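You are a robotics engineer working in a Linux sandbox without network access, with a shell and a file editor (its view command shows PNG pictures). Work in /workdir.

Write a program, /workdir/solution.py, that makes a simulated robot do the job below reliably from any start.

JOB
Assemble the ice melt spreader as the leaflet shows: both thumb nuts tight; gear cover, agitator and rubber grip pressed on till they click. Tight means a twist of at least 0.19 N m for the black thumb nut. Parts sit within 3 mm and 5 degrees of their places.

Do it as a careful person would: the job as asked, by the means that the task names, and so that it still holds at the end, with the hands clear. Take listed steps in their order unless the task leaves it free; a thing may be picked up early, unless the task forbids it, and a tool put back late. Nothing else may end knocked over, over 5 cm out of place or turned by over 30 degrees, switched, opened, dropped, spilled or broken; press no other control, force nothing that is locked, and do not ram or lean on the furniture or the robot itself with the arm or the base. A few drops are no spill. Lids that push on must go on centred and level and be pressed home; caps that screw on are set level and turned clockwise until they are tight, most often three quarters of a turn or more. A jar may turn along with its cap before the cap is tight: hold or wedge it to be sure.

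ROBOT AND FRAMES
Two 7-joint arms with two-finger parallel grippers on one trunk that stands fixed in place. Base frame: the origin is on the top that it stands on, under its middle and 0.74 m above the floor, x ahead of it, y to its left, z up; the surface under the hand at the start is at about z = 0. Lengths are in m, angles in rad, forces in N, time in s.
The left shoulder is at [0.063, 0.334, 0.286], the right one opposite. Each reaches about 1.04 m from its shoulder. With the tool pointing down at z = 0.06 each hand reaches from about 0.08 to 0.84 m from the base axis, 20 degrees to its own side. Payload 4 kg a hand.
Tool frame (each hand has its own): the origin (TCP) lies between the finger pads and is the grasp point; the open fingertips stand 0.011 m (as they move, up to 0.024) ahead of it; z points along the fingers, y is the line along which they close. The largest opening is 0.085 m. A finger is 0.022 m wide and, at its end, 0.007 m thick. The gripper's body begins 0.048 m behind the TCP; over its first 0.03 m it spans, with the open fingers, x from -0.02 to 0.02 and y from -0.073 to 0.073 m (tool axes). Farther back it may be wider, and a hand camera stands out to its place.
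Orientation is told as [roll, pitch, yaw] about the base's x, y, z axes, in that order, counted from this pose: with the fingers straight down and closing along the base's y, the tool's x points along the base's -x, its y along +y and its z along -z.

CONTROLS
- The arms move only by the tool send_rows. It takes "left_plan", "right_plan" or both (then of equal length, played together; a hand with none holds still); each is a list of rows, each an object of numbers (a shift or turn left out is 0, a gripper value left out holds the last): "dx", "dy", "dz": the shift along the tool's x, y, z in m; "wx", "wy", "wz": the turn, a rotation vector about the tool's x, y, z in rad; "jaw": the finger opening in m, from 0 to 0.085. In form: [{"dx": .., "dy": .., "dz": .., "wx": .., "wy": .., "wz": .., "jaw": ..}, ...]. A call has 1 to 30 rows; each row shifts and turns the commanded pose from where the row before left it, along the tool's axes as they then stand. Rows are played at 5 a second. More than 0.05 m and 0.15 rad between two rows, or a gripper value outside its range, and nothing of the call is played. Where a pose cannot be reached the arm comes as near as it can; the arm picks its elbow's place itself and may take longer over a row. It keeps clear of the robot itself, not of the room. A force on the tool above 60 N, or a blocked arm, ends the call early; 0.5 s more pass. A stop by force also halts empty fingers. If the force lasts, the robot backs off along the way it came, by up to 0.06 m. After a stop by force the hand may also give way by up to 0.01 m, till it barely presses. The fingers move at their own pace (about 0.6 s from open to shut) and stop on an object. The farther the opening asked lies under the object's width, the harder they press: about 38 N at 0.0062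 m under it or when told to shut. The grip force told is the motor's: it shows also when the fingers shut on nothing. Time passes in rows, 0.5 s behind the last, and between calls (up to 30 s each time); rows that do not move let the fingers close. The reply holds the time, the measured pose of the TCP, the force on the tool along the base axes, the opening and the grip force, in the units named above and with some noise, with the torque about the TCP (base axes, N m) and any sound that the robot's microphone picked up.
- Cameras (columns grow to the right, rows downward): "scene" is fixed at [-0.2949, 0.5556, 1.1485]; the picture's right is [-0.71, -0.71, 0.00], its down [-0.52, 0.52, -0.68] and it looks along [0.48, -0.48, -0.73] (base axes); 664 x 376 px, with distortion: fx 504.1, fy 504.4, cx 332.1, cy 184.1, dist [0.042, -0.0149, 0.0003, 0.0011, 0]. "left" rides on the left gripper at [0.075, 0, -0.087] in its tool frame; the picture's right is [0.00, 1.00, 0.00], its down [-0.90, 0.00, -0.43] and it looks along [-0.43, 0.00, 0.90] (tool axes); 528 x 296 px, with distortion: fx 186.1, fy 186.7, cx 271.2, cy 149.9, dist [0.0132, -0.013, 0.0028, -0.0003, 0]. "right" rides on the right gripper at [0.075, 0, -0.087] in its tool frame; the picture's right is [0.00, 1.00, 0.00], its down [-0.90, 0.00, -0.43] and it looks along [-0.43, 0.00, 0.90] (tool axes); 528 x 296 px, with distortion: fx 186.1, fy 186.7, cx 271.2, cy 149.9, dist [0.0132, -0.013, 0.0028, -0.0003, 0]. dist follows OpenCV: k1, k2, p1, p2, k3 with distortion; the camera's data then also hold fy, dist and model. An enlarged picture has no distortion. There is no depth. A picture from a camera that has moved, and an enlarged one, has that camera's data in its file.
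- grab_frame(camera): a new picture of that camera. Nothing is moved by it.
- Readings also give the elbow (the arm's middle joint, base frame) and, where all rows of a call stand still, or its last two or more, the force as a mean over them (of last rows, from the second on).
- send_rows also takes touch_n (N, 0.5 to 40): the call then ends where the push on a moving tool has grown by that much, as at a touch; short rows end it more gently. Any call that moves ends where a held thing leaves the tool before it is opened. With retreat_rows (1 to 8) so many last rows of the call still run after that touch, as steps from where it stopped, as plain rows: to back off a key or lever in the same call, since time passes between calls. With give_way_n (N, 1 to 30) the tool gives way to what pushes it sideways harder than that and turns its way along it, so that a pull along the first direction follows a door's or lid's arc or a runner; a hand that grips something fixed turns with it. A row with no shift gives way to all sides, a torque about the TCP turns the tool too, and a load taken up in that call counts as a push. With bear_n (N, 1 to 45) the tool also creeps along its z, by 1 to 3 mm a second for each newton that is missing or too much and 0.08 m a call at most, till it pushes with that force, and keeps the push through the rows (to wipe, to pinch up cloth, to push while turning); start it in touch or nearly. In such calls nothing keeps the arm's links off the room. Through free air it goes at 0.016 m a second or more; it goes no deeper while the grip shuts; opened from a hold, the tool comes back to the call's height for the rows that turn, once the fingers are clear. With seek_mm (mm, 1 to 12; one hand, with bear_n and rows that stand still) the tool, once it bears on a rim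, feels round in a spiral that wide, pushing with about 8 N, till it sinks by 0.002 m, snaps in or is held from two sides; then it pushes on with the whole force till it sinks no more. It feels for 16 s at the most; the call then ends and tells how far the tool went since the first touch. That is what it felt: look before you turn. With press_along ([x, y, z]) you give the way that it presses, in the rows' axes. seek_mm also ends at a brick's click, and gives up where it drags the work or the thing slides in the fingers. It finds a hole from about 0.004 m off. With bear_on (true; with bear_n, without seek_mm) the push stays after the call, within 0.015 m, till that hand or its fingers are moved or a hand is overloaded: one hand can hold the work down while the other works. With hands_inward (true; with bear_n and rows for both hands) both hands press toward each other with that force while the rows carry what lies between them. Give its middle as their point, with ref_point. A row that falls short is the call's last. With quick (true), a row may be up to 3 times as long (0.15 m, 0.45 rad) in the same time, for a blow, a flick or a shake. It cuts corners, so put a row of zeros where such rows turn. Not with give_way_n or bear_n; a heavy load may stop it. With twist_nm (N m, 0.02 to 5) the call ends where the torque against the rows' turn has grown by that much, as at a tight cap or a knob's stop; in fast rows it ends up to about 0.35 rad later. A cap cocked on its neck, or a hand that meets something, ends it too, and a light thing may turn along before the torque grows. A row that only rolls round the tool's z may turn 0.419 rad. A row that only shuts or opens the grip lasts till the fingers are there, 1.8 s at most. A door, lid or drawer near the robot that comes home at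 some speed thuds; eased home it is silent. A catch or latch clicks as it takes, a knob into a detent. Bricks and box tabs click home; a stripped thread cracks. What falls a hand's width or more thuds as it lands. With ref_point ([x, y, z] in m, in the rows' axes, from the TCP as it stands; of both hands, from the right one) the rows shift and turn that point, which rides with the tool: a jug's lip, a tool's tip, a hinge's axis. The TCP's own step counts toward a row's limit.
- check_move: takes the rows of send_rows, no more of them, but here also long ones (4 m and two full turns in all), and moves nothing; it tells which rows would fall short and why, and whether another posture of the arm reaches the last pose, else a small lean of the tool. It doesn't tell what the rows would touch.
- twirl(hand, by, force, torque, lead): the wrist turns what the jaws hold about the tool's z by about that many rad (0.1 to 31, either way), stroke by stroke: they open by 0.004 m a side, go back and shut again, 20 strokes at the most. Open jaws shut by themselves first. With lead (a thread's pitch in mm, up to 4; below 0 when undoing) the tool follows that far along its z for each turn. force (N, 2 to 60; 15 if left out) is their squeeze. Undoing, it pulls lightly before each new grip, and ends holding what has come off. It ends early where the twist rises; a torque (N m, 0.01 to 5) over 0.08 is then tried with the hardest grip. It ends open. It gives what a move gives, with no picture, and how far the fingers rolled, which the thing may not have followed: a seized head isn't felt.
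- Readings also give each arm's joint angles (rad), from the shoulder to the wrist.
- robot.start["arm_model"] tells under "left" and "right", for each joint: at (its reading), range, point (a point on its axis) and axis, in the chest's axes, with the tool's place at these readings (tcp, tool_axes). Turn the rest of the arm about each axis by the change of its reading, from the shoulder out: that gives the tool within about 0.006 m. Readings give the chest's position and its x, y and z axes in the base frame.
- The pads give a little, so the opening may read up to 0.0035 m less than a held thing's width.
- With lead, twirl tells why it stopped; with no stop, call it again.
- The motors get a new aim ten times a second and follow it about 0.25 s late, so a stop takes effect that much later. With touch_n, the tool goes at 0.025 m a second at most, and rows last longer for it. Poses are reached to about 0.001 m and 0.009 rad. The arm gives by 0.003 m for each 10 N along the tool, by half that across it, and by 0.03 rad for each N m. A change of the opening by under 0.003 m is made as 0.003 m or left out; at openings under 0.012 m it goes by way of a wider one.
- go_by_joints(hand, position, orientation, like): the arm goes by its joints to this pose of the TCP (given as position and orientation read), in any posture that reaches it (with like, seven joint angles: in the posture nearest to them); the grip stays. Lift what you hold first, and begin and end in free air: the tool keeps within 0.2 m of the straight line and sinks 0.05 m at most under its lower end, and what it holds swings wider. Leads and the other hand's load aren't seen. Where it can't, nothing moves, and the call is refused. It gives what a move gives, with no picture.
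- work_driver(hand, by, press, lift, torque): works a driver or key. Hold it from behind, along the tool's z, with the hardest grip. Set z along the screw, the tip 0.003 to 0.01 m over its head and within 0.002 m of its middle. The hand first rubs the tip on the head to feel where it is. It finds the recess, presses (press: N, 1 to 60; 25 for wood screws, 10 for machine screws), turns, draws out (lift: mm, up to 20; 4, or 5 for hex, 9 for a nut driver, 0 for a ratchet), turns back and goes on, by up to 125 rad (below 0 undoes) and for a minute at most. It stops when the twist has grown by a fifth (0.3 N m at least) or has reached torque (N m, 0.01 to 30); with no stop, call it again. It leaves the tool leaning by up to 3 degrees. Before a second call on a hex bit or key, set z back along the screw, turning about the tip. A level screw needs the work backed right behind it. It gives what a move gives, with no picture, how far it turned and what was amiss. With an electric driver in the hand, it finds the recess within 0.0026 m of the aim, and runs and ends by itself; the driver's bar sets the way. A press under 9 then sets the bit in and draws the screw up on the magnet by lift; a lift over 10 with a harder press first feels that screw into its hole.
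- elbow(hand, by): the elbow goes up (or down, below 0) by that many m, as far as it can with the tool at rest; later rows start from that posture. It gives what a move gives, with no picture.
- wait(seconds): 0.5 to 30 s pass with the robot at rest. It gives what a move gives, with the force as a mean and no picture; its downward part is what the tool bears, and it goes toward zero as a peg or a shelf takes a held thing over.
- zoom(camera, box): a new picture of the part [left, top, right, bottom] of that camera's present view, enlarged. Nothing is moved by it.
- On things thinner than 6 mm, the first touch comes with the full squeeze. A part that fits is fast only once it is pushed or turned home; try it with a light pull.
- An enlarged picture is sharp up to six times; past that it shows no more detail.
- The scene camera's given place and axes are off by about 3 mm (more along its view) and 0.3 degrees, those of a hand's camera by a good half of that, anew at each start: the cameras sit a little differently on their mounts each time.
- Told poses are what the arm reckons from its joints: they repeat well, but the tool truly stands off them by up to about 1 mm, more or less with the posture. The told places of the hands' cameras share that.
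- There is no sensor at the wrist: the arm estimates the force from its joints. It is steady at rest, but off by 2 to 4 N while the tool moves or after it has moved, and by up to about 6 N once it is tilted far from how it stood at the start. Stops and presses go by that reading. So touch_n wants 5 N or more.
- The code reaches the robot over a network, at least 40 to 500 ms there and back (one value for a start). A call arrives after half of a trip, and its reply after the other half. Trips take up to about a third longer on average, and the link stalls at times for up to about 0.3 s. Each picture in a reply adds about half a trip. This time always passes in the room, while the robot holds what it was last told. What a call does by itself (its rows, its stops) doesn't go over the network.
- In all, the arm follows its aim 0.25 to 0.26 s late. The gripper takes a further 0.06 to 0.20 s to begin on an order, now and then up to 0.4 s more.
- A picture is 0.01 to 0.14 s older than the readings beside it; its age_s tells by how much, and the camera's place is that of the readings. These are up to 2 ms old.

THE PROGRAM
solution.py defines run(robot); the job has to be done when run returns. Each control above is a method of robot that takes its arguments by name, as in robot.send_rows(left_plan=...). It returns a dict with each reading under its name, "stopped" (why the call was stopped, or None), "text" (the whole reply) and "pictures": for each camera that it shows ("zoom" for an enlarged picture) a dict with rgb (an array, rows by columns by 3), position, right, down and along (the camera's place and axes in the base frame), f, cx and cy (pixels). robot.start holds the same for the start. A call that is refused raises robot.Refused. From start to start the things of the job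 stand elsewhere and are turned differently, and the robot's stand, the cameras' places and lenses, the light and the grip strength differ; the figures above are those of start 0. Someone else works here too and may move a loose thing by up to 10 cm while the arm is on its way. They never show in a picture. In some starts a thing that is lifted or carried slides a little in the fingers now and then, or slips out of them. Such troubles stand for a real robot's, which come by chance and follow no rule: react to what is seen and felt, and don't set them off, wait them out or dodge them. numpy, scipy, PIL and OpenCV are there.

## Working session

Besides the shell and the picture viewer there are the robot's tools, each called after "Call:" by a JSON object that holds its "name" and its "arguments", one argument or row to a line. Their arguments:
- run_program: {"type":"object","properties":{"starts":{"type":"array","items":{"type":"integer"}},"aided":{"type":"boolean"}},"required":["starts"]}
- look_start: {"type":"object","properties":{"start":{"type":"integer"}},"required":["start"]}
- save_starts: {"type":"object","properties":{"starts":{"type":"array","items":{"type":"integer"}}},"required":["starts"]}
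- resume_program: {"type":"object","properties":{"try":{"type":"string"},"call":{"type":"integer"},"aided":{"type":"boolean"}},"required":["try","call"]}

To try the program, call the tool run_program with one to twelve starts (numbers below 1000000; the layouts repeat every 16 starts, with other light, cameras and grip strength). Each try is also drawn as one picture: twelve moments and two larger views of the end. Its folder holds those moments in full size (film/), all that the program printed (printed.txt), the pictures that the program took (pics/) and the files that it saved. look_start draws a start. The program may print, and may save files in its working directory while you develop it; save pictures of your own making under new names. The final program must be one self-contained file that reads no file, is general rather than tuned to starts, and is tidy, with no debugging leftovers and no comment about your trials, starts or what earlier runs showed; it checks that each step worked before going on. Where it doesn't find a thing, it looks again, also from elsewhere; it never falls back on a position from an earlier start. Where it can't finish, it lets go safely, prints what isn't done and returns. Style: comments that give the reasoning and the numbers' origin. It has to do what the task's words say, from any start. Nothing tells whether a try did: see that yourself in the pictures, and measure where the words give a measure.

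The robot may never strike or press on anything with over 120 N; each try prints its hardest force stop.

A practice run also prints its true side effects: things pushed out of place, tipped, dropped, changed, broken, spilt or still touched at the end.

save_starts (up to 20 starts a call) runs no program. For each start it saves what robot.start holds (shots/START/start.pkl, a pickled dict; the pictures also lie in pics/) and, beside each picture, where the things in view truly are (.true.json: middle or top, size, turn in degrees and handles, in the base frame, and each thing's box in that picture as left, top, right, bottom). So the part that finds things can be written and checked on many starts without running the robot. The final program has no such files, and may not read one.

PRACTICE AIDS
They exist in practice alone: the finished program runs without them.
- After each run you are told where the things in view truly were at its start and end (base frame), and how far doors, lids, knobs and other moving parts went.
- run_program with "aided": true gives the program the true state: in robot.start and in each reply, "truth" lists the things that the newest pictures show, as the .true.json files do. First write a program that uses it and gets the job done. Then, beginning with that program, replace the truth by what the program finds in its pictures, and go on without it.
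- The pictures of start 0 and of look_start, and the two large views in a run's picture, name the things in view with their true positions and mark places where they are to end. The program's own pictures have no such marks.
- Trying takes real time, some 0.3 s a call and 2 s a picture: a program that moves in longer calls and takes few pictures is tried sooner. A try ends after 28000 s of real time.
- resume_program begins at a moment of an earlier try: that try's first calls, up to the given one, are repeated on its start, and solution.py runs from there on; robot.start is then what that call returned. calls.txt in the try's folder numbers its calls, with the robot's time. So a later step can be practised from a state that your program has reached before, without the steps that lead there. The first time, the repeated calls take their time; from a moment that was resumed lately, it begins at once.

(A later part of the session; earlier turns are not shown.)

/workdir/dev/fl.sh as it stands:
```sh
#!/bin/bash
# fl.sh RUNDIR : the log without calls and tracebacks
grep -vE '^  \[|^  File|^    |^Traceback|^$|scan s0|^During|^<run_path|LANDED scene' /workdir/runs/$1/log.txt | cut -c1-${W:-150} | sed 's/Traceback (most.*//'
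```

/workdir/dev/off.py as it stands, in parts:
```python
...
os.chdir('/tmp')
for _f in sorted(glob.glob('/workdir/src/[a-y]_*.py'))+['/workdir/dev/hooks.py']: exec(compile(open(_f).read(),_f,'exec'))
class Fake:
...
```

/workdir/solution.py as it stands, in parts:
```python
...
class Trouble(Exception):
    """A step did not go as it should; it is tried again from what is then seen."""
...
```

```bash
cd /workdir; W=150 dev/fl.sh 083_start352 | awk '/== gear crank/{p=1} /== gear cover/{p=0} p' | head -90
```

```text
== gear crank: carried by left, tilts 9 9 w 14 cost 0.7 to 484 -28 lean 69 -> 69
n47 gear crank s0.82 d -0.3 -0.7 0.7 r 0.1 -2.2 0.5
n48 gear crank s0.85 d -0.1 -0.1 -0.4 r 0.1 0.2 -0.0
n49 gear crank s0.83 d 0.0 -0.1 0.2 r 0.1 -0.1 -0.0
width 14.0 of 14.5
n50 gripped s0.70 d 0.0 0.4 -0.0 r -0.3 0.0 0.3
DROPPED gear crank at 263 -376 114 from body 155 -39 113 ['install', 'fetch', 'carry', 'lift', 'move']
MISHAP the gear crank has slipped out 
n52 find crank rest s0.20 d 0.0 0.0 0.0 r 0.0 0.0 0.0
  rest 0.20 466 -75 27 yaw -148
n53 find crank rest s0.85 d 0.0 0.0 0.0 r 0.0 0.0 0.0
  rest 0.85 460 -396 26 yaw -90
n54 find spindle holder s0.93 d 0.0 0.0 0.0 r 0.0 0.0 0.0
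  holder 0.93 467 -68 8 yaw 32
n55 fallen gear crank s0.77 d 74.8 -44.3 8.1 r 25.6 -120.0 -88.0
  shares 0.77 0.83 lean 104 roll 102 low 1.2 at 270 -324 15
== gear crank: carried by right, tilts 24 24 w 14 cost 0.9 to 277 148 lean 104 -> 104
n56 gear crank s0.74 d 0.1 -0.4 1.8 r -0.7 -0.7 -0.2
n57 gear crank s0.77 d -0.0 -0.3 -0.7 r 3.2 -1.3 0.4
n58 gear crank s0.77 d 0.6 -1.3 -0.1 r 2.6 -1.0 0.1
width 13.6 of 14.5
n59 gripped s0.89 d -0.1 -0.2 0.1 r -0.1 -0.0 -0.2
n60 hold s0.71 d -0.3 0.1 -0.8 r 0.1 -0.3 0.0
n62 fallen gear crank s0.69 d -75.6 -35.8 10.5 r 94.8 72.6 69.8
  shares 0.69 0.83 lean 108 roll 106 low -0.9 at 320 163 15
== gear crank: carried by right, tilts 0 0 w 14 cost 0.0 to 277 149 lean 108 -> 108
n63 gear crank s0.75 d -0.4 -0.4 -0.1 r -3.8 -1.8 0.6
n64 gear crank s0.74 d 0.4 0.7 -1.7 r -1.4 -0.6 -0.7
n65 gear crank s0.84 d -0.8 -0.2 1.1 r -3.0 0.1 1.2
width 13.6 of 14.5
n66 gripped s0.94 d 0.1 0.9 0.3 r 0.1 -0.6 0.2
n67 hold s0.87 d 0.3 0.3 0.4 r -0.2 -1.4 0.5
n69 fallen gear crank s0.81 d -76.6 -36.8 8.1 r 90.8 72.0 69.5
  shares 0.81 0.81 lean 105 roll 103 low -0.1 at 320 161 14
== gear crank: carried by left, tilts 52 56 w 6 cost 3.9 to 298 199 lean 105 -> 69
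n70 gear crank s0.79 d 0.5 -1.5 -0.3 r -1.3 -1.4 0.8
n71 gear crank s0.82 d -0.0 1.1 -0.1 r -4.2 -1.2 0.0
n72 gear crank s0.84 d -0.1 0.4 -1.1 r -0.6 -0.7 -0.1
width 6.0 of 5.5
n73 gripped s0.79 d -0.0 0.6 -0.2 r 0.1 0.1 -0.1
n74 hold s0.82 d 0.3 -0.0 0.2 r 0.5 0.1 0.4
n76 find crank rest s0.86 d 0.0 0.0 0.0 r 0.0 0.0 0.0
  rest 0.86 460 -397 27 yaw -90
n77 fallen gear crank s0.81 d -40.4 73.8 5.4 r 37.7 60.3 -52.2
  shares 0.81 0.87 lean 68 roll 2 low 2.0 at 320 159 26
== gear crank: right, tilt 1 cost 3.0
n78 gear crank s0.89 d -0.4 0.0 2.1 r 0.5 1.9 0.4
n79 gear crank s0.91 d -0.1 0.1 0.2 r 0.0 0.2 0.0
n80 gear crank s0.92 d -0.0 0.2 0.1 r 0.1 -0.1 -0.0
width 14.0 of 14.5
n81 gripped s0.93 d 0.1 0.3 -0.0 r -0.3 0.0 0.3
n82 hold s0.94 d 0.1 -0.1 -0.3 r -0.2 0.1 -0.1
n83 body s0.89 d 0.6 0.5 0.6 r 0.0 -0.1 -0.0
n84 body s0.82 d -0.0 -0.3 0.4 r -0.0 -0.0 -0.1
  12 free h 3.4 off -0.4 0.1 rot 0.1 0.0 0.1
n85 body s0.81 d 0.1 -0.1 0.4 r -0.0 -0.0 -0.0
n86 hold s0.90 d 0.1 -0.1 -0.3 r -0.2 0.2 -0.1
  seen h 3.5 off -0.5 -0.1 rot 0.0 0.1 0.2
seat h 2.2 off 0.0 -0.3 rot 0.0 0.5 0.2
n87 body s0.88 d -0.0 0.0 -0.0 r -0.0 0.1 -0.0
n88 check s0.96 d -0.1 -0.5 3.1 r 0.2 1.3 0.1
checked -0.5 0.2 3.1 rot 1.3 -0.2 0.1
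```

```bash
cd /workdir; W=150 dev/fl.sh 083_start352 | grep -B12 -A14 'MISHAP the spreader body' | head -80
```

```text
n112 check s0.99 d 0.3 1.0 0.5 r 0.7 -0.1 -0.8
checked 1.0 -0.4 0.5 rot -0.1 -0.7 -0.8
== hopper deck: left, tilt 0 cost 0.2
n113 hopper deck s0.97 d -1.5 0.3 -0.1 r -0.1 0.4 0.0
n114 hopper deck s0.95 d 0.1 -0.1 -0.2 r -0.1 0.2 -0.0
n115 hopper deck s0.92 d 0.4 -0.1 -0.0 r 0.1 0.1 0.2
width 58.0 of 57.0
n116 gripped s0.88 d 0.0 0.2 -0.0 r 0.3 -0.1 -0.0
n117 hold s0.91 d 0.0 -0.1 -0.0 r -0.1 0.1 0.1
n118 body s0.72 d 1.3 0.1 -0.5 r -0.2 0.1 -0.7
n119 spindle s0.86 d 0.1 0.0 0.4 r -0.1 0.1 -0.0
n120 body s0.70 d 0.2 0.3 -0.7 r -0.0 -0.0 -0.1
MISHAP the spreader body is not where it was 
n123 find spreader body s0.74 d 0.0 0.0 0.0 r 0.0 0.0 0.0
  body 0.74 310 -196 61 yaw -92
  flip lead 0.11 310 -196 61 yaw -92
n124 hold s0.91 d 0.0 -0.1 -0.0 r 0.0 0.0 0.2
n125 body s0.74 d 0.6 -1.1 -0.7 r -0.1 0.0 -0.5
n126 spindle s0.84 d 0.3 0.0 0.5 r -0.1 0.2 -0.0
n127 body s0.72 d 0.2 0.2 -0.6 r 0.0 -0.0 -0.1
MISHAP the spreader body is not where it was 
n128 hold s0.91 d 0.0 -0.1 0.1 r 0.2 -0.0 0.2
n130 find spreader body s0.74 d 0.0 0.0 0.0 r 0.0 0.0 0.0
  body 0.74 310 -196 61 yaw -92
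  flip lead 0.18 310 -196 61 yaw -92
== hopper deck: right, tilt 0 cost 1.0
n131 hopper deck s0.93 d 0.0 -0.0 0.0 r -0.2 0.1 -0.1
n132 hopper deck s0.95 d 0.2 0.3 0.2 r -0.2 -0.0 0.0
n133 hopper deck s0.90 d 0.1 0.0 -0.1 r -0.0 -0.0 -0.1
width 57.2 of 57.0
n134 gripped s0.91 d -0.1 -0.2 -0.1 r -0.1 -0.0 -0.2
n135 hold s0.88 d 0.2 0.2 2.9 r 0.5 0.4 0.1
n136 body s0.94 d 1.6 -1.3 0.4 r -0.2 -0.2 -0.7
n137 spindle s0.97 d 0.3 0.0 -0.1 r -0.0 0.1 -0.0
n138 body s0.89 d -0.4 0.5 0.5 r 0.1 0.0 -0.1
```

```bash
cd /workdir; cat src/a_geom.py src/b_parts.py
```

```text
import collections
import contextlib
import copy
import functools
import itertools
import operator

import cv2
import numpy as np
from scipy.sparse.csgraph import dijkstra
from scipy.spatial.distance import cdist
from scipy.spatial.transform import Rotation

MM = 0.001
DEG = np.pi / 180
UP = np.array([0.0, 0.0, 1.0])
FIRST = operator.itemgetter(0)


# ---------------------------------------------------------------- poses
# A pose is a 4 x 4 matrix; lengths are in metres unless they are marked MM.

def pose(rotation=None, position=(0, 0, 0)):
    T = np.eye(4)
    if rotation is not None:
        T[:3, :3] = rotation
    T[:3, 3] = position
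    return T


def shift(x=0.0, y=0.0, z=0.0):
    return pose(None, (x, y, z))


def turn(x=0.0, y=0.0, z=0.0):
    """The pose that turns by this rotation vector."""
    return pose(cv2.Rodrigues(np.array([x, y, z], float))[0])


def inv(T):
    return pose(T[:3, :3].T, -T[:3, :3].T @ T[:3, 3])


def apply(T, points):
    return np.asarray(points, float) @ T[:3, :3].T + T[:3, 3]


def rotvec(T):
    return Rotation.from_matrix(T[:3, :3]).as_rotvec()


def norm(v):
    return float(np.linalg.norm(v))


def unit(v):
    return v / (np.linalg.norm(v, axis=-1, keepdims=True) + 1e-12)


def wrap(angle, period=2 * np.pi):
    return (angle + period / 2) % period - period / 2


def heading(T):
    """The direction of a pose's x axis, seen from above."""
    return float(np.arctan2(T[1, 0], T[0, 0]))


def bearing(T):
    """The direction of a pose's z axis, seen from above."""
    return float(np.arctan2(T[1, 2], T[0, 2]))


def roll(T):
    """How far a pose that leans is turned about its own z axis; at zero its x axis points downward."""
    return float(np.arctan2(T[2, 1], -T[2, 0]))


def lean(T):
    """The angle between a pose's z axis and the vertical."""
    return float(np.arccos(np.clip(T[2, 2], -1, 1)))


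def upright(x, y, yaw=0.0, z=0.0):
    return shift(x, y, z) @ turn(z=yaw)


def nudge(T, twist, frame):
    """T, shifted along and turned about the axes of frame (three shifts, three turns)."""
    return frame @ shift(*twist[:3]) @ turn(*twist[3:]) @ inv(frame) @ T


def raised(T, height):
    return shift(z=height) @ T


def spun(T, angle, centre):
    """T, turned about the vertical through centre."""
    return nudge(T, (0, 0, 0, 0, 0, angle), shift(*centre))


def between(A, B, share):
    """The pose that lies this share of the way from A to B."""
    T = A @ turn(*(share * rotvec(inv(A) @ B)))
    T[:3, 3] = A[:3, 3] + share * (B[:3, 3] - A[:3, 3])
    return T


# ---------------------------------------------------------------- shapes

class Shape:
    """A rigid thing made of tubes along its z axis and of boxes, given in millimetres.

    The solids tell what the thing hides and what it fills; the edges are what is looked for
    in pictures."""

    def __init__(self, spacing=2.0):
        self.spacing = spacing
        self.tubes = np.zeros((0, 6))       # x, y, z0, z1, outer radius, inner radius
        self.boxes = np.zeros((0, 2, 3))    # lower and upper corner
        self.points = np.zeros((0, 3))
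        self.tangents = np.zeros((0, 3))
        self.rounds = []                    # round walls, whose outline depends on the viewpoint
        self.tags = []  # DEV

    def _edge(self, points, tangents):
        self.points = np.vstack([self.points, points * MM])
        self.tangents = np.vstack([self.tangents, unit(tangents)])

    def _along(self, length):
        count = max(2, int(length / self.spacing))
        return (np.arange(count) + 0.5) / count

    def line(self, a, b):
        a, b = np.array(a, float), np.array(b, float)
        share = self._along(norm(b - a))[:, None]
        self._edge(a + share * (b - a), np.tile(b - a, (len(share), 1)))
        self.tags += [('line', tuple(a), tuple(b))] * len(share)  # DEV
        return self

    def loop(self, x0, x1, y0, y1, z, trim=0.0):
        """A level rectangle of edges that leaves out its rounded corners."""
        for y in (y0, y1):
            self.line((x0 + trim, y, z), (x1 - trim, y, z))
        for x in (x0, x1):
            self.line((x, y0 + trim, z), (x, y1 - trim, z))
        return self

    def ring(self, r, z, at=(0, 0)):
        a = 2 * np.pi * self._along(max(2 * np.pi * r, 20 * self.spacing))
        c, s = np.cos(a), np.sin(a)
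        self._edge(np.c_[at[0] + r * c, at[1] + r * s, z + 0 * a], np.c_[-s, c, 0 * a])
        self.tags += [('ring', r, z, at)] * len(a)  # DEV
        return self

    def teeth(self, count, root, tip, faces):
        """The outlines of a gear's teeth on the faces at these heights, and their tips between two faces."""
        for a in np.arange(count) * 2 * np.pi / count:
            corners = apply(turn(z=a), [(root, -1.6, 0), (tip, -0.75, 0), (tip, 0.75, 0), (root, 1.6, 0)])
            for z, i in itertools.product(faces, range(3)):
                self.line(corners[i] + z * UP, corners[i + 1] + z * UP)
            for corner in corners[1:3] if len(faces) == 2 else ():
                self.line(corner + faces[0] * UP, corner + faces[1] * UP)
        return self

    def tube(self, r, z0, z1, at=(0, 0), hole=0.0, top=None, wall=True):
        """A cylinder or, with another radius at the top, a cone; a cone is filled with slices."""
        top = r if top is None else top
        levels = np.linspace(0, 1, 2 + int(abs(top - r) / 3))
        for lo, hi in zip(levels, levels[1:]):
            outer = r + (top - r) * (lo if top > r else hi)
            inner = hole and hole + outer - r
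            row = [*at, z0 + lo * (z1 - z0), z0 + hi * (z1 - z0), outer, inner]
            self.tubes = np.vstack([self.tubes, np.array(row) * MM])
        if wall:
            self.rounds.append((np.array(at) * MM, z0 * MM, z1 * MM, r * MM, top * MM, self._along(z1 - z0)))
        return self

    def box(self, x0, x1, y0, y1, z0, z1):
        corners = np.sort([[x0, y0, z0], [x1, y1, z1]], axis=0) * MM
        self.boxes = np.concatenate([self.boxes, corners[None]])
        return self

    def edges(self, eye):
        """Edge points and their directions for a viewer at eye, all in the shape's own frame."""
        points, tangents = [self.points], [self.tangents]
        self.last_tags = list(self.tags)  # DEV
        for at, z0, z1, r0, r1, share in self.rounds:
            d = eye[:2] - at
            reach = r0 + (r1 - r0) * (eye[2] - z0) / (z1 - z0)
            if abs(reach) > 0.95 * norm(d):
                continue
            for side in (-1, 1):
                a = np.arctan2(d[1], d[0]) + side * np.arccos(reach / norm(d))
                out = np.array([np.cos(a), np.sin(a)])
                lo, hi = np.r_[at + r0 * out, z0], np.r_[at + r1 * out, z1]
                points.append(lo + share[:, None] * (hi - lo))
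                tangents.append(np.tile(unit(hi - lo), (len(share), 1)))
                self.last_tags += [('wall', round(r0 / MM, 2), round(z0 / MM, 1), round(z1 / MM, 1), tuple(np.round(at / MM, 1)))] * len(share)  # DEV
        return np.vstack(points), np.vstack(tangents)

    def hides(self, points, eye, grow=-0.4 * MM):
        """Which lines of sight from points to eye pass through the solids, grown by so much."""
        p, d = points[:, None, :], (eye - points)[:, None, :] + 1e-12
        hidden = np.zeros(len(points), bool)
        if len(self.boxes):
            a, b = (self.boxes[:, 0] - grow - p) / d, (self.boxes[:, 1] + grow - p) / d
            enter, leave = np.minimum(a, b).max(2), np.maximum(a, b).min(2)
            hidden |= (np.maximum(enter, 0) < np.minimum(leave, 1)).any(1)
        if len(self.tubes):
            x, y, z0, z1, outer, inner = self.tubes.T
            a, b = (z0 - grow - p[..., 2]) / d[..., 2], (z1 + grow - p[..., 2]) / d[..., 2]
            enter, leave = np.maximum(np.minimum(a, b), 0), np.minimum(np.maximum(a, b), 1)
            px, py, dx, dy = p[..., 0] - x, p[..., 1] - y, d[..., 0], d[..., 1]

            def radius(t):
                return np.hypot(px + t * dx, py + t * dy)

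            nearest = np.clip(-(px * dx + py * dy) / (dx * dx + dy * dy), enter, leave)
            farthest = np.maximum(radius(enter), radius(leave))
            hidden |= ((enter < leave) & (radius(nearest) < outer + grow)
                       & ((farthest > inner - grow) | (inner == 0))).any(1)
        return hidden

    def distance(self, points):
        """How far points lie from the solids (zero inside them)."""
        p = points[:, None, :]
        best = np.full(len(points), np.inf)
        if len(self.boxes):
            out = np.maximum(np.maximum(self.boxes[:, 0] - p, p - self.boxes[:, 1]), 0)
            best = np.sqrt((out * out).sum(2).min(1))
        if len(self.tubes):
            x, y, z0, z1, outer, inner = self.tubes.T
            r = np.hypot(p[..., 0] - x, p[..., 1] - y)
            across = np.maximum(np.maximum(r - outer, inner - r), 0)
            along = np.maximum(np.maximum(z0 - p[..., 2], p[..., 2] - z1), 0)
            best = np.minimum(best, np.hypot(across, along).min(1))
        return best

    def solids(self):
        """For each solid, some points on its outside."""
        a = np.arange(12) * np.pi / 6
        return [np.array(list(itertools.product(*box.T))) for box in self.boxes] + [
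            np.vstack([np.c_[x + r * np.cos(a), y + r * np.sin(a), z + 0 * a]
                       for z in np.linspace(z0, z1, 2 + int((z1 - z0) / 0.02))]) for x, y, z0, z1, r, _ in self.tubes]

    def outline(self):
        """Some points spread over the shape's outside."""
        points = np.vstack(self.solids())
        return points[np.unique(np.round(points / (8 * MM)), axis=0, return_index=True)[1]]


class Group:
    """Several shapes that are treated as one, each at its pose, which may also flatten it."""

    def __init__(self, members):
        self.members = [(shape, T, np.linalg.inv(T)) for shape, T in members]

    def edges(self, eye):
        found = [(shape.edges(apply(back, eye)), T) for shape, T, back in self.members]
        return np.vstack([apply(T, p) for (p, _), T in found]), np.vstack([t @ T[:3, :3].T for (_, t), T in found])

    def hides(self, points, eye, grow=-0.4 * MM):
        hidden = np.zeros(len(points), bool)
        for shape, _, back in self.members:
            hidden[~hidden] = shape.hides(apply(back, points[~hidden]), apply(back, eye), grow)
        return hidden

    def distance(self, points):
        return np.min([shape.distance(apply(back, points)) for shape, _, back in self.members], axis=0)

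    def outline(self):
        return np.vstack([apply(T, shape.outline()) for shape, T, _ in self.members])


# ---------------------------------------------------------------- the parts
# Sizes in millimetres, measured on the parts. The body's origin is on the table under the spindle's
# bushing; its x axis points to the crank. A part that stands has its origin at its foot.

POSTS = [(-52, -40), (-52, 40), (52, -40), (52, 40)]
STUDS = [(-52, -40), (52, 40)]
GRIP_POST = (-104, 0)


def body_shape():
    s = Shape(2.5).box(-63, 71, -49, 49, 1, 21).box(-123, -63, -18, 18, 1, 21)
    for at in POSTS:
        s.tube(5.8, 50, 110, at).tube(6.5, 21, 50, at, wall=False).ring(5.8, 110, at)
        if at in STUDS:
            s.tube(4, 110, 121, at).ring(4, 120.8, at).ring(3.1, 122, at)
        else:
            s.tube(3.8, 110, 116.5, at).ring(3.8, 116.4, at)
    s.tube(8.8, 30, 109, GRIP_POST).ring(7, 111.3, GRIP_POST)
    # The gearbox's walls and the fork, each with a notch for the crank's axle.
    for y in (-1, 1):
        s.box(-26, 40, 27 * y, 31 * y, 21, 56).box(35.5, 40, 4.5 * y, 31 * y, 21, 56)
        s.box(65.3, 70.4, 4.5 * y, 10 * y, 21, 56).loop(65.3, 70.4, 4.6 * y, 10 * y, 56)
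        s.line((35.4, 7 * y, 55.8), (35.4, 26 * y, 55.8)).line((39.8, 7 * y, 55.8), (39.8, 30 * y, 55.8))
        s.line((-22, 27 * y, 55.8), (35, 27 * y, 55.8)).line((-26, 31 * y, 55.4), (39, 31 * y, 55.4))
    s.box(-26, -22.5, -31, 31, 21, 56).box(35.5, 40, -5, 5, 21, 46).box(65.3, 70.4, -5, 5, 21, 46)
    s.line((-22.5, -26, 55.8), (-22.5, 26, 55.8)).line((-26.2, -30, 55.8), (-26.2, 30, 55.8))
    return s.tube(7.8, 21, 35, hole=4.6, wall=False).ring(7.8, 35).ring(5.3, 35)


def spindle_shape(faces=(19,)):
    """The teeth are outlined on these faces of the gear; the lower one shows only while the spindle lies."""
    s = Shape(2.0).tube(3.95, 19, 114).tube(3.95, 0, 10).tube(10, 10, 19, wall=False).ring(3.9, 19.2)
    s.tube(3.95, 114, 117, top=2.8, wall=False).ring(4, 114).ring(2.8, 117)
    s.spacing = 0.8 * max(len(faces), 1)
    s.teeth(12, 9.9, 12.6, faces)
    return s.ring(3.9, 0).tube(11.5, 10, 19, wall=False) if len(faces) > 1 else s


def crank_shape():
    """z runs along the axle from the gear's outer face, x along the arm to the knob."""
    s = Shape(1.5).tube(19.8, 0, 5.1, wall=False).tube(4, 5.5, 62)
    s.tube(6.9, 14, 19).ring(6.9, 14).ring(6.9, 19).tube(6.9, 26, 47).ring(6.7, 26).ring(6.7, 46.8)
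    s.box(-5.5, 41, -5.4, 5.4, 62, 66).line((-5.5, -4, 63), (-5.5, 4, 63))
    for y, z in itertools.product((-5.3, 5.3), (62.4, 65.6)):
        s.line((-4, y, z), (28, y, z))
    return s.tube(7.6, 69, 88, (36, 0)).tube(7.6, 88, 91, (36, 0), top=5.6).ring(5.6, 91, (36, 0))


def cover_shape():
    """Its origin lies under the boss; the slot for the crank's axle is on +x."""
    s = Shape(2.0).box(-29, 43.4, -34, 34, 24, 26).loop(-29, 43.4, -34, 34, 25.8, 2).loop(-29, 43.4, -34, 34, 0, 2)
    s.box(-29, -27, -34, 34, 0, 26).box(41.4, 43.4, -34, 34, 0, 26)
    s.box(-29, 43.4, 32, 34, 0, 26).box(-29, 43.4, -34, -32, 0, 26)
    for x, y in itertools.product((-28.8, 43.2), (-33.8, 33.8)):
        s.line((x, y, 1), (x, y, 25))
    return s.tube(10.9, 26, 36, hole=4.5).ring(10.8, 35.8).ring(4.8, 35.8)


def spinner_shape():
    s = Shape(2.0).tube(44, 0, 2.5, wall=False).ring(44, 2.3)
    s.tube(10, 2.5, 22, hole=4.3).ring(9.9, 21.8).ring(4.3, 22)
    s.box(-43.5, 43.5, -1, 1, 2, 10.5).box(-1, 1, -43.5, 43.5, 2, 10.5)
    for a, b in itertools.product((-1, 1), (-1, 1)):
        s.line((12 * a, b, 10.5), (43 * a, b, 10.5)).line((b, 12 * a, 10.5), (b, 43 * a, 10.5))
    return s


def deck_shape():
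    s = Shape(2.5).box(-62, 62, -50, 50, 0, 4).loop(-62, 62, -50, 50, 3.8, 8)
    s.tube(28.5, 4, 17, hole=26).ring(28.6, 16.8).ring(26, 16.8).ring(4.8, 4.2)
    for at in POSTS:
        s.ring(4.55, 4.2, at)
    return s


def nut_shape():
    """The brass insert shows from below only."""
    return Shape(1.0).tube(12.4, 0, 15, hole=4).ring(12.4, 14.8).ring(4.3, 15).ring(12.1, 0).ring(7.6, 0).ring(4, 0)


def flow_disc_shape():
    s = Shape(1.5).tube(25, 0, 3, wall=False).ring(25.1, 2.8).ring(4.85, 3, (0, 17)).ring(4.85, 3, (0, -17))
    return s.tube(8.3, 3, 19, hole=4.3).ring(8.3, 18.8).ring(4.5, 19)


def agitator_shape():
    """Its bore shows from below only."""
    s = Shape(1.0).tube(8.4, 0, 18).ring(8.1, 17.7).ring(8.4, 0.3).ring(4.2, 0).box(-22, 22, -1.5, 1.5, 0.5, 7.2)
    for a, y, z in itertools.product((-1, 1), (-1.5, 1.5), (0.8, 7.1)):
        s.line((10 * a, y, z), (21.5 * a, y, z)).line((22 * a, 0, z), (22 * a, y, z))
    return s


def grip_shape():
    """Its origin is the middle of the open end."""
    s = Shape(2.0).tube(14.7, 0, 86.2, hole=10).tube(14.3, 86.2, 89.5, top=11.6)
    return s.ring(14.4, 0).ring(10, 0).ring(14.3, 86.2).ring(11.6, 89.4)


def hopper_shape():
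    s = Shape(3.0).tube(32, 0, 14, hole=29.3).tube(32, 14, 54.5, hole=29.3, top=62).tube(62, 54.5, 80, hole=59)
    return s.ring(61.9, 79.9).ring(58.9, 80).ring(58.6, 58.2).ring(53.8, 58).ring(32.1, 0).ring(29.4, 0)


def sieve_shape():
    s = Shape(3.0).tube(58, 0, 3, hole=53, wall=False).tube(8, 4, 24).ring(7.8, 23.8)
    for r in (58.1, 52.7, 42.9, 40.9, 31.9, 30, 20.8):
        s.ring(r, 3.6)
    for a, side in itertools.product(np.arange(12) * np.pi / 6, (-1, 1)):
        s.line(*apply(turn(z=a), [(22, side, 3.6), (52, side, 3.6)]))
    return s


def holder_shape():
    s = Shape(2.0).box(-28, 28, -28, 28, 0, 15).loop(-27.8, 27.8, -27.8, 27.8, 14.8, 2).loop(-28, 28, -28, 28, 0, 2)
    for x, y in itertools.product((-27.8, 27.8), repeat=2):
        s.line((x, y, 1), (x, y, 14))
    return s


def rest_shape():
    """The crank's axle lies along x in the notches of the two uprights."""
    s = Shape(2.0).box(-27, 27, -26, 26, 0, 4).loop(-27, 27, -26, 26, 4, 1)
    for x, y in itertools.product((-9, 21.3), (-1, 1)):
        s.box(x - 2.3, x + 2.3, 5 * y, 16 * y, 4, 54).box(x - 2.3, x + 2.3, 0, 5 * y, 4, 46)
        s.loop(x - 2.3, x + 2.3, 5.5 * y, 16 * y, 54).line((x - 2.3, 16 * y, 6), (x - 2.3, 16 * y, 53))
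        s.line((x + 2.3, 16 * y, 6), (x + 2.3, 16 * y, 53))
    return s


def leaflet_shape():
    """The leaflet's board leans back along +x; it is filled with steps that stay just behind its face."""
    s = Shape(12.0).line((-95, -210, 3), (-95, 210, 3)).line((48, -210, 264), (48, 210, 264))
    for x in np.arange(-92, 50, 10):
        s.box(x, 97, -208, 208, 0, (x + 95) * 1.8)
    return s.line((-95, -210, 3), (48, -210, 264)).line((-95, 210, 3), (48, 210, 264))


def trunk_shape():
    """The robot's middle post, in the base frame: a foot, a plate and a pole that leans backward."""
    s = Shape().tube(54, 0, 60).box(-110, 55, -26, 26, 60, 112)
    for z in range(100, 900, 50):
        s.tube(28, z, z + 50, (-20 - 0.25 * (z - 75), 0))
    return s
```

```bash
cd /workdir; cat src/c_vision.py
```

```text
# ---------------------------------------------------------------- fitting shapes to pictures

EDGE_FLOOR = 0.008      # tone step per pixel that the cameras' grain alone does not reach
SURE = 0.5              # share of its edges that a shape must show to count as seen; chance gives up to 0.4


class Camera:
    """A pinhole camera (x right, y down, z ahead) with the shapes that ride in front of it."""

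    def __init__(self, T, f, centre, size, screens=()):
        self.pose, self.f, self.screens = T, float(f), list(screens)
        self.centre, self.size = np.array(centre, float), np.array(size)

    @property
    def eye(self):
        return self.pose[:3, 3]

    def project(self, points):
        local = (points - self.eye) @ self.pose[:3, :3]
        return self.centre + self.f * local[..., :2] / np.maximum(local[..., 2:], 1e-3)

    def pixel(self, point):
        """The width of a pixel at this point."""
        return max((point - self.eye) @ self.pose[:3, 2], 0.02) / self.f

    def on_level(self, pixels, z):
        """Where the rays through pixels meet the level z."""
        rays = (np.atleast_2d(pixels) - self.centre) / self.f
        rays = np.c_[rays, np.ones(len(rays))] @ self.pose[:3, :3].T
        return self.eye + rays * (z - self.eye[2]) / np.minimum(rays[:, 2:], -1e-3)

    def inside(self, pixels, border=3):
        return ((pixels >= border) & (pixels <= self.size - 1 - border)).all(-1)

    def clear(self, points, others=()):
        """Which points lie in the picture with neither the robot nor other things before them."""
        seen = self.inside(self.project(points))
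        for shape, T in [*self.screens, *others]:
            back = inv(T)
            seen[seen] = ~shape.hides(apply(back, points[seen]), apply(back, self.eye), 0.7 * MM)
        return seen

    def edges(self, shape, T, others=()):
        """The shape's visible edge points (own frame), their pixels and their normals in the picture."""
        eye = apply(inv(T), self.eye)
        points, tangents = shape.edges(eye)
        world = apply(T, points)
        pixels = self.project(world)
        run = self.project(apply(T, points + 0.1 * MM * tangents)) - pixels
        # An edge that runs along the line of sight has no direction in the picture.
        seen = np.linalg.norm(run, axis=1) > 0.25 * 0.1 * MM / self.pixel(T[:3, 3])
        seen &= self.clear(world, others)
        seen[seen] = ~shape.hides(points[seen], eye)
        self.last_tags = [t for t, s in zip(getattr(shape, 'last_tags', []), seen) if s]  # DEV
        run = unit(run[seen])
        return points[seen], pixels[seen], np.c_[-run[:, 1], run[:, 0]]


class View(Camera):
    """One picture without distortion, taken from the pose T or else from where the robot tells."""

    def __init__(self, picture, T=None, screens=()):
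        if T is None:
            axes = np.array([picture['right'], picture['down'], picture['along']], float).T
            T = pose(Rotation.from_matrix(axes).as_matrix(), picture['position'])
        self.rgb = np.ascontiguousarray(picture['rgb'])
        # cx and cy count from a pixel's corner, OpenCV from its middle.
        cx, cy, f = picture['cx'] - 0.5, picture['cy'] - 0.5, picture['f']
        super().__init__(T, f, (cx, cy), self.rgb.shape[1::-1], screens)
        if 'dist' in picture:
            own, plain = (np.array([[f, 0, cx], [0, fy, cy], [0, 0, 1.0]]) for fy in (picture.get('fy', f), f))
            maps = cv2.initUndistortRectifyMap(own, np.array(picture['dist'], float), None, plain,
                                               self.rgb.shape[1::-1], cv2.CV_32FC1)
            self.rgb = cv2.remap(self.rgb, *maps, cv2.INTER_LINEAR, borderMode=cv2.BORDER_REPLICATE)
        # The square root gives edges on black parts a fair weight beside those on bright ones.
        self.tone = cv2.GaussianBlur(np.sqrt(self.rgb.astype(np.float32) / 255), (0, 0), 0.8)
        self._slopes = {}

    def bare(self):
        """The same picture for finding the part in the hand, which then is no screen."""
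        view = copy.copy(self)
        view.screens = self.screens[:1]
        return view

    def slopes(self, blur):
        """For eight directions, how much each pixel looks like an edge (0 to 1), spread by blur pixels."""
        blur = round(2 ** (round(2 * np.log2(max(blur, 0.7))) / 2), 2)
        if blur not in self._slopes:
            gx, gy = (cv2.Sobel(self.tone, -1, *order, scale=1 / 8) for order in ((1, 0), (0, 1)))
            maps = []
            for a in np.arange(8) * np.pi / 8:
                across = np.linalg.norm(gx * np.cos(a) + gy * np.sin(a), axis=2)
                lengthwise = np.linalg.norm(gy * np.cos(a) - gx * np.sin(a), axis=2)
                strength = np.maximum(across - 1.5 * lengthwise, 0).astype(np.float32)
                strength = strength / (strength + 2 * EDGE_FLOOR)
                maps.append(np.pad(cv2.GaussianBlur(strength, (0, 0), blur)[1:-1, 1:-1], 1))
            self._slopes[blur] = np.array(maps)
        return self._slopes[blur]

    def nearest_edges(self, pixels, normals, reach):
        """Along each normal: the offset in pixels of the likeliest edge within reach, and its strength."""
        steps = np.arange(-np.ceil(2 * reach) - 2, np.ceil(2 * reach) + 3) / 2
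        profile = 0
        for side in (-1.5, 0, 1.5):
            at = (pixels + side * normals[:, ::-1] * (1, -1))[:, None] + steps[:, None] * normals[:, None]
            profile = profile + cv2.remap(self.tone, at.astype(np.float32), None, cv2.INTER_LINEAR,
                                          borderMode=cv2.BORDER_REPLICATE) / 3
        slope = np.linalg.norm(profile[:, 2:] - profile[:, :-2], axis=2)
        before, here, after = slope[:, :-2], slope[:, 1:-1], slope[:, 2:]
        steps = steps[2:-2]
        merit = (here >= before) * (here > after) * here / (here + 3 * EDGE_FLOOR)
        merit = merit * np.exp(-(steps / reach) ** 2)
        best = np.arange(len(pixels)), merit.argmax(1)
        bend = np.minimum(before[best] - 2 * here[best] + after[best], -1e-6)
        offset = steps[best[1]] + np.clip(0.25 * (before[best] - after[best]) / bend, -0.25, 0.25)
        return offset, here[best] * (merit[best] > 0)


def twist_rows(view, world, normals, frame):
    """How far each point moves along its normal in the picture for a small twist about frame."""
    local = (world - view.eye) @ view.pose[:3, :3]
    pull = np.c_[normals, -(normals * local[:, :2]).sum(1) / local[:, 2]] * view.f / local[:, 2:]
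    pull = pull @ view.pose[:3, :3].T
    return np.c_[pull @ frame[:3, :3], np.cross(world - frame[:3, 3], pull) @ frame[:3, :3]]


def matches(view, shape, T, reach, others=()):
    """Edge points (base frame), normals, offsets to the edges found and weights, within reach metres."""
    points, pixels, normals = view.edges(shape, T, others)
    if len(points) == 0:
        return points, normals, np.zeros(0), np.zeros(0)
    reach = max(reach / view.pixel(T[:3, 3]), 1.5)
    offset, strength = view.nearest_edges(pixels, normals, reach)
    weight = (strength > EDGE_FLOOR) * strength / (strength + 3 * EDGE_FLOOR) / (1 + (2.5 * offset / reach) ** 2)
    return apply(T, points), normals, offset, weight


def trust(view, weight, T, reach):
    """Weights for a fit. Neighbouring edge points share their errors (bevels, shading), so a whole
    picture counts as some 25 measurements of 0.2 mm each, and as less while the match is rough."""
    return weight * 25 / (weight.sum() + 25) * (view.pixel(T[:3, 3]) / max(0.2 * MM, reach / 8)) ** 2


def refine(views, shape, T, freedom, frame=None, others=(), reach=2 * MM):
    """The pose near T at which the shape's edges lie on those in the views.

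    freedom tells how far the thing may be off in each of the six ways of frame (by default the
    base axes, set at the thing); 0 locks a way."""
    frame = shift(*T[:3, 3]) if frame is None else frame
    freedom = np.array(freedom, float)
    twist, start = np.zeros(6), T
    for step in np.geomspace(reach, min(reach, 0.6 * MM), 6).tolist() + [min(reach, 0.6 * MM)] * 2:
        lhs, rhs = np.eye(6), -twist
        for view in views:
            world, normals, offset, weight = matches(view, shape, T, step, others)
            rows = twist_rows(view, world, normals, frame) * freedom
            weight = trust(view, weight, T, step)
            lhs = lhs + rows.T @ (rows * weight[:, None])
            rhs = rhs + rows.T @ (offset * weight)
        twist = twist + np.linalg.solve(lhs, rhs)
        T = nudge(start, twist * freedom, frame)
    return T


def support(views, shape, T, others=()):
    """The share of the shape's visible edge points that have an edge right on them, and their number."""
    good = total = 0
    for view in views:
        _, _, offset, weight = matches(view, shape, T, 1.0 * MM, others)
        good += np.sum((weight > 0) & (np.abs(offset) < max(1.0, 0.5 * MM / view.pixel(T[:3, 3]))))
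        total += len(offset)
    return good / max(total, 1), total


def evidence(views, shape, T, others=()):
    """The edge points seen, less those missed. Unlike the share, it favours the pose that explains more."""
    share, count = support(views, shape, T, others)
    return (2 * share - 1.1) * count


def sweep(views, shape, guesses, shifts, step, others=(), keep=3):
    """The best few poses, with their scores, among all guesses tried with all shifts (spaced by step)."""
    found = []
    for T in guesses:
        score, count = np.zeros(len(shifts)), 0
        for view in views:
            points, _, normals = view.edges(shape, T, others)
            few = slice(None, None, 1 + len(points) // 250)
            points, normals = apply(T, points[few]), normals[few]
            way = np.round(np.arctan2(normals[:, 1], normals[:, 0]) / (np.pi / 8)).astype(int) % 8
            pixels = np.round(view.project(points[None] + shifts[:, None])).astype(int)
            pixels = np.clip(pixels, 0, view.size - 1)
            score += view.slopes(0.5 * step / view.pixel(T[:3, 3]))[way, pixels[..., 1], pixels[..., 0]].sum(1)
            count += len(points)
        found.append((score.max() / (count + 20), shift(*shifts[score.argmax()]) @ T))
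    return sorted(found, key=FIRST, reverse=True)[:keep]


def best_fit(views, shape, guesses, freedom, frame, others, reach=2 * MM):
    """The best of the guesses once refined, as (share of edges seen, pose). frame gives a pose's pivot."""
    found = []
    for guess in guesses:
        T = refine(views, shape, guess, freedom, frame(guess), others, reach)
        share, count = support(views, shape, T, others)
        found.append((share * count / (count + 5), T))
    return max(found, key=FIRST)


def locate(views, shape, T, freedom, frame, radius, spins=(0.0,), others=()):
    """The best fit within radius of T, turned by about one of the spins."""
    step = max(radius / 8, 1.5 * MM)
    found = sweep(views, shape, [spun(T, angle, frame(T)[:3, 3]) for angle in spins], grid(radius, step), step, others, 2)
    return best_fit(views, shape, [T] + [guess for _, guess in found], freedom, frame, others, max(step, 2 * MM))


def grid(radius, step, axes=np.eye(3)[:2]):
    """Shifts along the axes, spaced by step, within radius."""
    ticks = np.arange(-int(radius / step), int(radius / step) + 1) * step
    shifts = np.array(list(itertools.product(ticks, repeat=len(axes)))) @ np.array(axes)
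    return shifts[np.linalg.norm(shifts, axis=1) <= radius * 1.001]
```

```bash
cd /workdir; cat > src/a_0head.py <<'EOF'
"""Assembles the ice melt spreader in the order of its leaflet.

The things are found with the hands' cameras: patches of colour suggest where each one lies, and a model
of its edges is then fitted to enlarged pictures. For each part a hand and a grasp are chosen that have
room both on the table and at the seat. On the way there the part and the assembly are measured anew,
since either may have moved; the part is threaded over its shaft or posts by touch, pressed till it clicks
or screwed down till the twist is reached, and looked at once more after the fingers have opened.

Each check that fails raises Trouble. The hand then rises out of its work and the step starts over from
what is seen, so a part that has been moved, has slid or has fallen is simply found and taken again.

The sections, each of which builds on those before it: poses, shapes, the parts, fitting shapes to
pictures, the robot's own geometry, moving, how each part is taken, finding things, choosing hands and
grasps, and putting the parts in.
"""

EOF
cat > dev/final.py <<'EOF'
"""final.py : the sources without development lines -> solution.py"""
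import glob, ast, builtins, re, sys
text = ''.join(open(f).read() for f in sorted(glob.glob('/workdir/src/[a-y]_*.py')))
lines = [l for l in text.split('\n') if not l.rstrip().endswith('# DEV')]
text = '\n'.join(lines).rstrip() + '\n'
text = re.sub(r'\n\n\n(    def )', r'\n\n\1', text)
out = sys.argv[1] if len(sys.argv) > 1 else '/workdir/solution.py'
open(out, 'w').write(text)
tree = ast.parse(text)
stored = {n.id for n in ast.walk(tree) if isinstance(n, ast.Name) and isinstance(n.ctx, ast.Store)}
stored |= {n.name for n in ast.walk(tree) if isinstance(n, (ast.FunctionDef, ast.ClassDef))}
stored |= {n.name for n in ast.walk(tree) if isinstance(n, ast.ExceptHandler)}
stored |= {n.arg for n in ast.walk(tree) if isinstance(n, ast.arg)}
imported = {(a.asname or a.name) for n in ast.walk(tree) if isinstance(n, (ast.Import, ast.ImportFrom)) for a in n.names}
loaded = {n.id for n in ast.walk(tree) if isinstance(n, ast.Name) and isinstance(n.ctx, ast.Load)}
attrs = {n.attr for n in ast.walk(tree) if isinstance(n, ast.Attribute) and isinstance(n.ctx, ast.Load)}
print('undefined', loaded - stored - imported - set(dir(builtins)))
print('unused', (stored | imported) - loaded - attrs - {'_', 'run'} - {n for n in stored if n.startswith('__')})
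print('attributes never read', {n.attr for n in ast.walk(tree) if isinstance(n, ast.Attribute) and isinstance(n.ctx, ast.Store)} - attrs)
for fn in [n for n in ast.walk(tree) if isinstance(n, ast.FunctionDef)]:
    st = {n.id for n in ast.walk(fn) if isinstance(n, ast.Name) and isinstance(n.ctx, ast.Store)}
    ld = {n.id for n in ast.walk(fn) if isinstance(n, ast.Name) and isinstance(n.ctx, ast.Load)}
    args = {a.arg for a in fn.args.args} - {'self'}
    if st - ld - {'_'} or args - ld: print('  in', fn.name, 'unused', st - ld - {'_'}, args - ld)
print(len(text.split('\n')), 'lines;', sum(len(l) > 120 for l in text.split('\n')), 'over 120')
EOF
python3 dev/final.py /tmp/final.py; grep -nv '# DEV$' src/*.py | awk -F: '{l=$0; sub(/^[^:]*:[^:]*:/,"",l); if (length(l)>120) print $1":"$2": "l}' | sed 's/^src\///; s/_[a-z]*\.py//'
```

```text
undefined set()
c:214:     found = sweep(views, shape, [spun(T, angle, frame(T)[:3, 3]) for angle in spins], grid(radius, step), step, others, 2)
e:232:         count = max(1, int(np.ceil(max(norm(goal[:3, 3] - start[:3, 3]) / step, norm(rotvec(inv(start) @ goal)) / 0.1))))
f:8: DITHER = np.array([np.array([np.cos(2.4 * i), np.sin(2.4 * i), 0]) * 0.4 * MM * np.sqrt(max(i - 1, 0)) for i in range(11)])
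f:31:     at = ends[0] if corner else (ends[:, 0].max(), 0, ends[ends[:, 0].argmax(), 2] if abs(tilt) > 20 else ends[:, 2].mean())
f:100:         return [Grasp(shift(x * MM) @ turn(z=yaw) @ pinch(tilt, 68 * MM, 38), 68 * MM, abs(tilt) / 15 + abs(x) / 20, False)
f:168:                 for spin in np.linspace(0, self.period, max(1, round(self.period * np.sin(tilt) / (15 * DEG))), endpoint=False)]
f:236:             if all((self.shape.distance(apply(at, balls[:, :3])) - balls[:, 3]).min() > least for balls, at, least in way):
f:259:         return self.turning(self.pose, self.pose) + [grasp._replace(fits=True) for grasp in self.turning(self.pose, np.eye(4))]
f:267:         sides = [Grasp(shift(x * MM) @ turn(z=yaw) @ pinch(tilt, 68 * MM, 9), 68 * MM, abs(x - 5) / 15 + abs(tilt) / 40, True)
f:310:         return [Grasp(turn(z=yaw) @ shift(y=side * 60.5 * MM) @ pinch(tilt, self.width, self.tips), self.width, abs(tilt) / 15, True)
f:349:         found = [Grasp(crosswise(tilt, side, self.width, 14, 58.5, -1), self.width, abs(tilt - 20) / 15 + 1.5 * (side < 0), True)
f:382:                       abs(tilt - 45) / 20 + (60 - along) / 30 + abs(spin) / 15 + 0.5 * (side < 0), tilt > 20 and along > 40)
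g:74:         self.holder, self.rest = Loose('spindle holder', holder_shape(), 'wood', 90), Loose('crank rest', rest_shape(), 'wood', 360)
g:75:         self.leaflet, self.trunk = Thing('spreader leaflet', leaflet_shape(), 20 * MM), Thing('trunk', trunk_shape(), 10 * MM)
g:102:         points = [(x, y, 0) for x in np.arange(-0.68 - grow, 0.05 + grow, 0.03) for y in np.arange(-0.6 - grow, 0.61 + grow, 0.03)]
g:108:         face = np.array([(-95 + 143 * s, y, 3 + 261 * s) for s in np.linspace(0.05, 0.95, 12) for y in range(-195, 196, 26)]) * MM
g:112:             views = [hand.look() for hand in self.hands] + [View(self.hands[0].call('grab_frame', camera='scene')['pictures']['scene'])]
g:135:         return sorted([thing for thing in self.room.things if getattr(thing, 'lost', False)], key=lambda thing: -thing.radius)
g:182:             self.confirm(hand, self.body, [T for _, T in sweep([view], self.assembly(), spins, grid(0.12, 6 * MM), 6 * MM)])
g:199:             self.confirm(hand, self.parts[0], [self.holder.pose @ upright(0, 0, angle * DEG, 5 * MM) for angle in range(0, 30, 5)])
g:227:         for hand, yaw, height, back in itertools.product(self.hands, np.arange(8) * np.pi / 4, (0.05, 0.11, 0.17), (0, 0.06, 0.12)):
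g:231:                 options.append((height + 2 * back + 1 - camera.clear(points, self.around(part, spot)).mean(), hand, T, q, camera.eye))
g:253:             for patch in sorted(self.unexplained(view, part), key=lambda patch: cv2.pointPolygonTest(patch, pixel, True))[-1:]:
g:255:                 guesses.append(placings(view, patch, part, [raised(rest, z) for rest in part.tumbles() for z in levels]))
g:261:         fits = [T for _, T in sweep(views, part.shape, [T for _, T in guesses[:600 if whole else None]], shifts, 2.5 * MM, others, 20)]
g:266:                 near = sweep(views, part.shape, [nudge(T, (0, 0, 0, *tip), part.fit_frame(T)) for tip in tips], shifts, 1.5 * MM, others, 2)
g:297:             shares = [best_fit([close], part.shape, [T], (MM, MM, MM, 0, 0, 0), part.fit_frame, others)[0] for close in views]
g:304:                 part.pose = T if part.fallen else refine(views, part.shape, usual, part.freedom(), part.fit_frame(usual), others)
g:322:             if interest[seen].sum() > 0.1 * interest.sum() and hand.tool[2, 3] > 0.2 and any(thing.lost for thing in wanted):
g:326:         for hand, spot, yaw in itertools.product(self.hands, grid(0.6, 0.12) + (0.39, 0, 0.3), np.arange(4) * np.pi / 2):
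g:335:             worth = [interest[seen].sum() / (4 + norm(q - hand.q) + strain(hand, q) + 6 * bool(hand.held)) for hand, _, q, seen in places]
h:32:             self.passages[key] = np.inf if room < 0 else strain(hand, q) + max(0.0, 1 - room / 0.008) + 0.15 * swing * q[6] ** 2
h:65:             room = min(thing.shape.distance(apply(inv(thing.pose), [(x, y, 0.01), (x, y, 0.1)])).min() for thing in others)
h:89:         edgewise = (grasp._replace(pose=shift(*by * MM * unit(np.cross(grasp.pose[:3, 1], part.pose[2, :3]))) @ grasp.pose,
h:90:                                    cost=grasp.cost + abs(by) / 4) for grasp in part.grasps() for by in (4, -4, 7, -7, 9, -9))
h:104:             onward = [] if final or not takes else [grasp for stage in part.stages(rest)[:-1] for grasp in part.turning(rest, stage)]
h:105:             for _, hand, grasp, T in itertools.chain.from_iterable(itertools.islice(self.put_downs(part, takes, rest), 8)):
h:111:         """A hand, its pose with the shut fingertips on the part's top, and a shift that takes the part into the open."""
h:123:         poses = [(abs(tilt) / 15, turn(z=yaw) @ turn(y=tilt * DEG) @ DOWN) for yaw in np.arange(12) * 30 * DEG for tilt in (0, 15, -15, 30, -30)]
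h:124:         poses = [(cost, shift(*top) @ T @ shift(np.sign(round(T[2, 0], 3)) * PAD, 0, -fingertip(0))) for cost, T in poses]
h:126:             cost, hand, T = min(((cost + sum(self.passage(hand, at, HOVER, 0.0, part) for at in (T, shift(*way) @ T)), hand, T)
h:155:         takes = [(grasp.cost + self.passage(hand, body.pose @ grasp.pose, HOVER, body.opening(grasp), None), hand, grasp)
h:162:             if cost > EASY and min(thing.shape.distance(apply(inv(thing.pose), swept)).min() for thing in others) > 10 * MM:
i:104:         T = refine(views, hand.held_shape(), part.pose, (1 * MM, 1 * MM, 0.1 * MM, 0.01, 0.01, 0.05), part.fit_frame(part.pose),
i:235:                              for height, aside, T in ((11, 1.7, tip), (5.2, 1.7, tip), (5.2, -1, tip), (1.5, -1, np.eye(4))))
i:288:         guesses = sweep(views, part.shape, spins, np.arange(0, part.guides[0] + 3 * MM, MM)[:, None] * UP, 1.5 * MM, others, 2)
i:309:                 stopped = hand.call('twirl', hand=hand.name, by=stroke, force=12, torque=0.08, lead=PITCH / MM)['stopped']
i:431:         detour = cost > AWKWARD and not part.is_on() and (self.detour(part, EASY) or self.detour(part, min(cost - 1, 9)))
i:503:             free = hand.clearance(hand.q, hand.width, load=hand.held and (hand.held, hand.hold)) > 0.04 and hand.tool[2, 3] > 0.2Traceback (most recent call last):
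  File "/workdir/dev/final.py", line 18, in <module>
    print('unused', (stored | imported) - loaded - attrs - {'_', 'run'} - {n for n in stored if n.startswith('__')})
                                                                                                ^^^^^^^^^^^^
AttributeError: 'NoneType' object has no attribute 'startswith'
```

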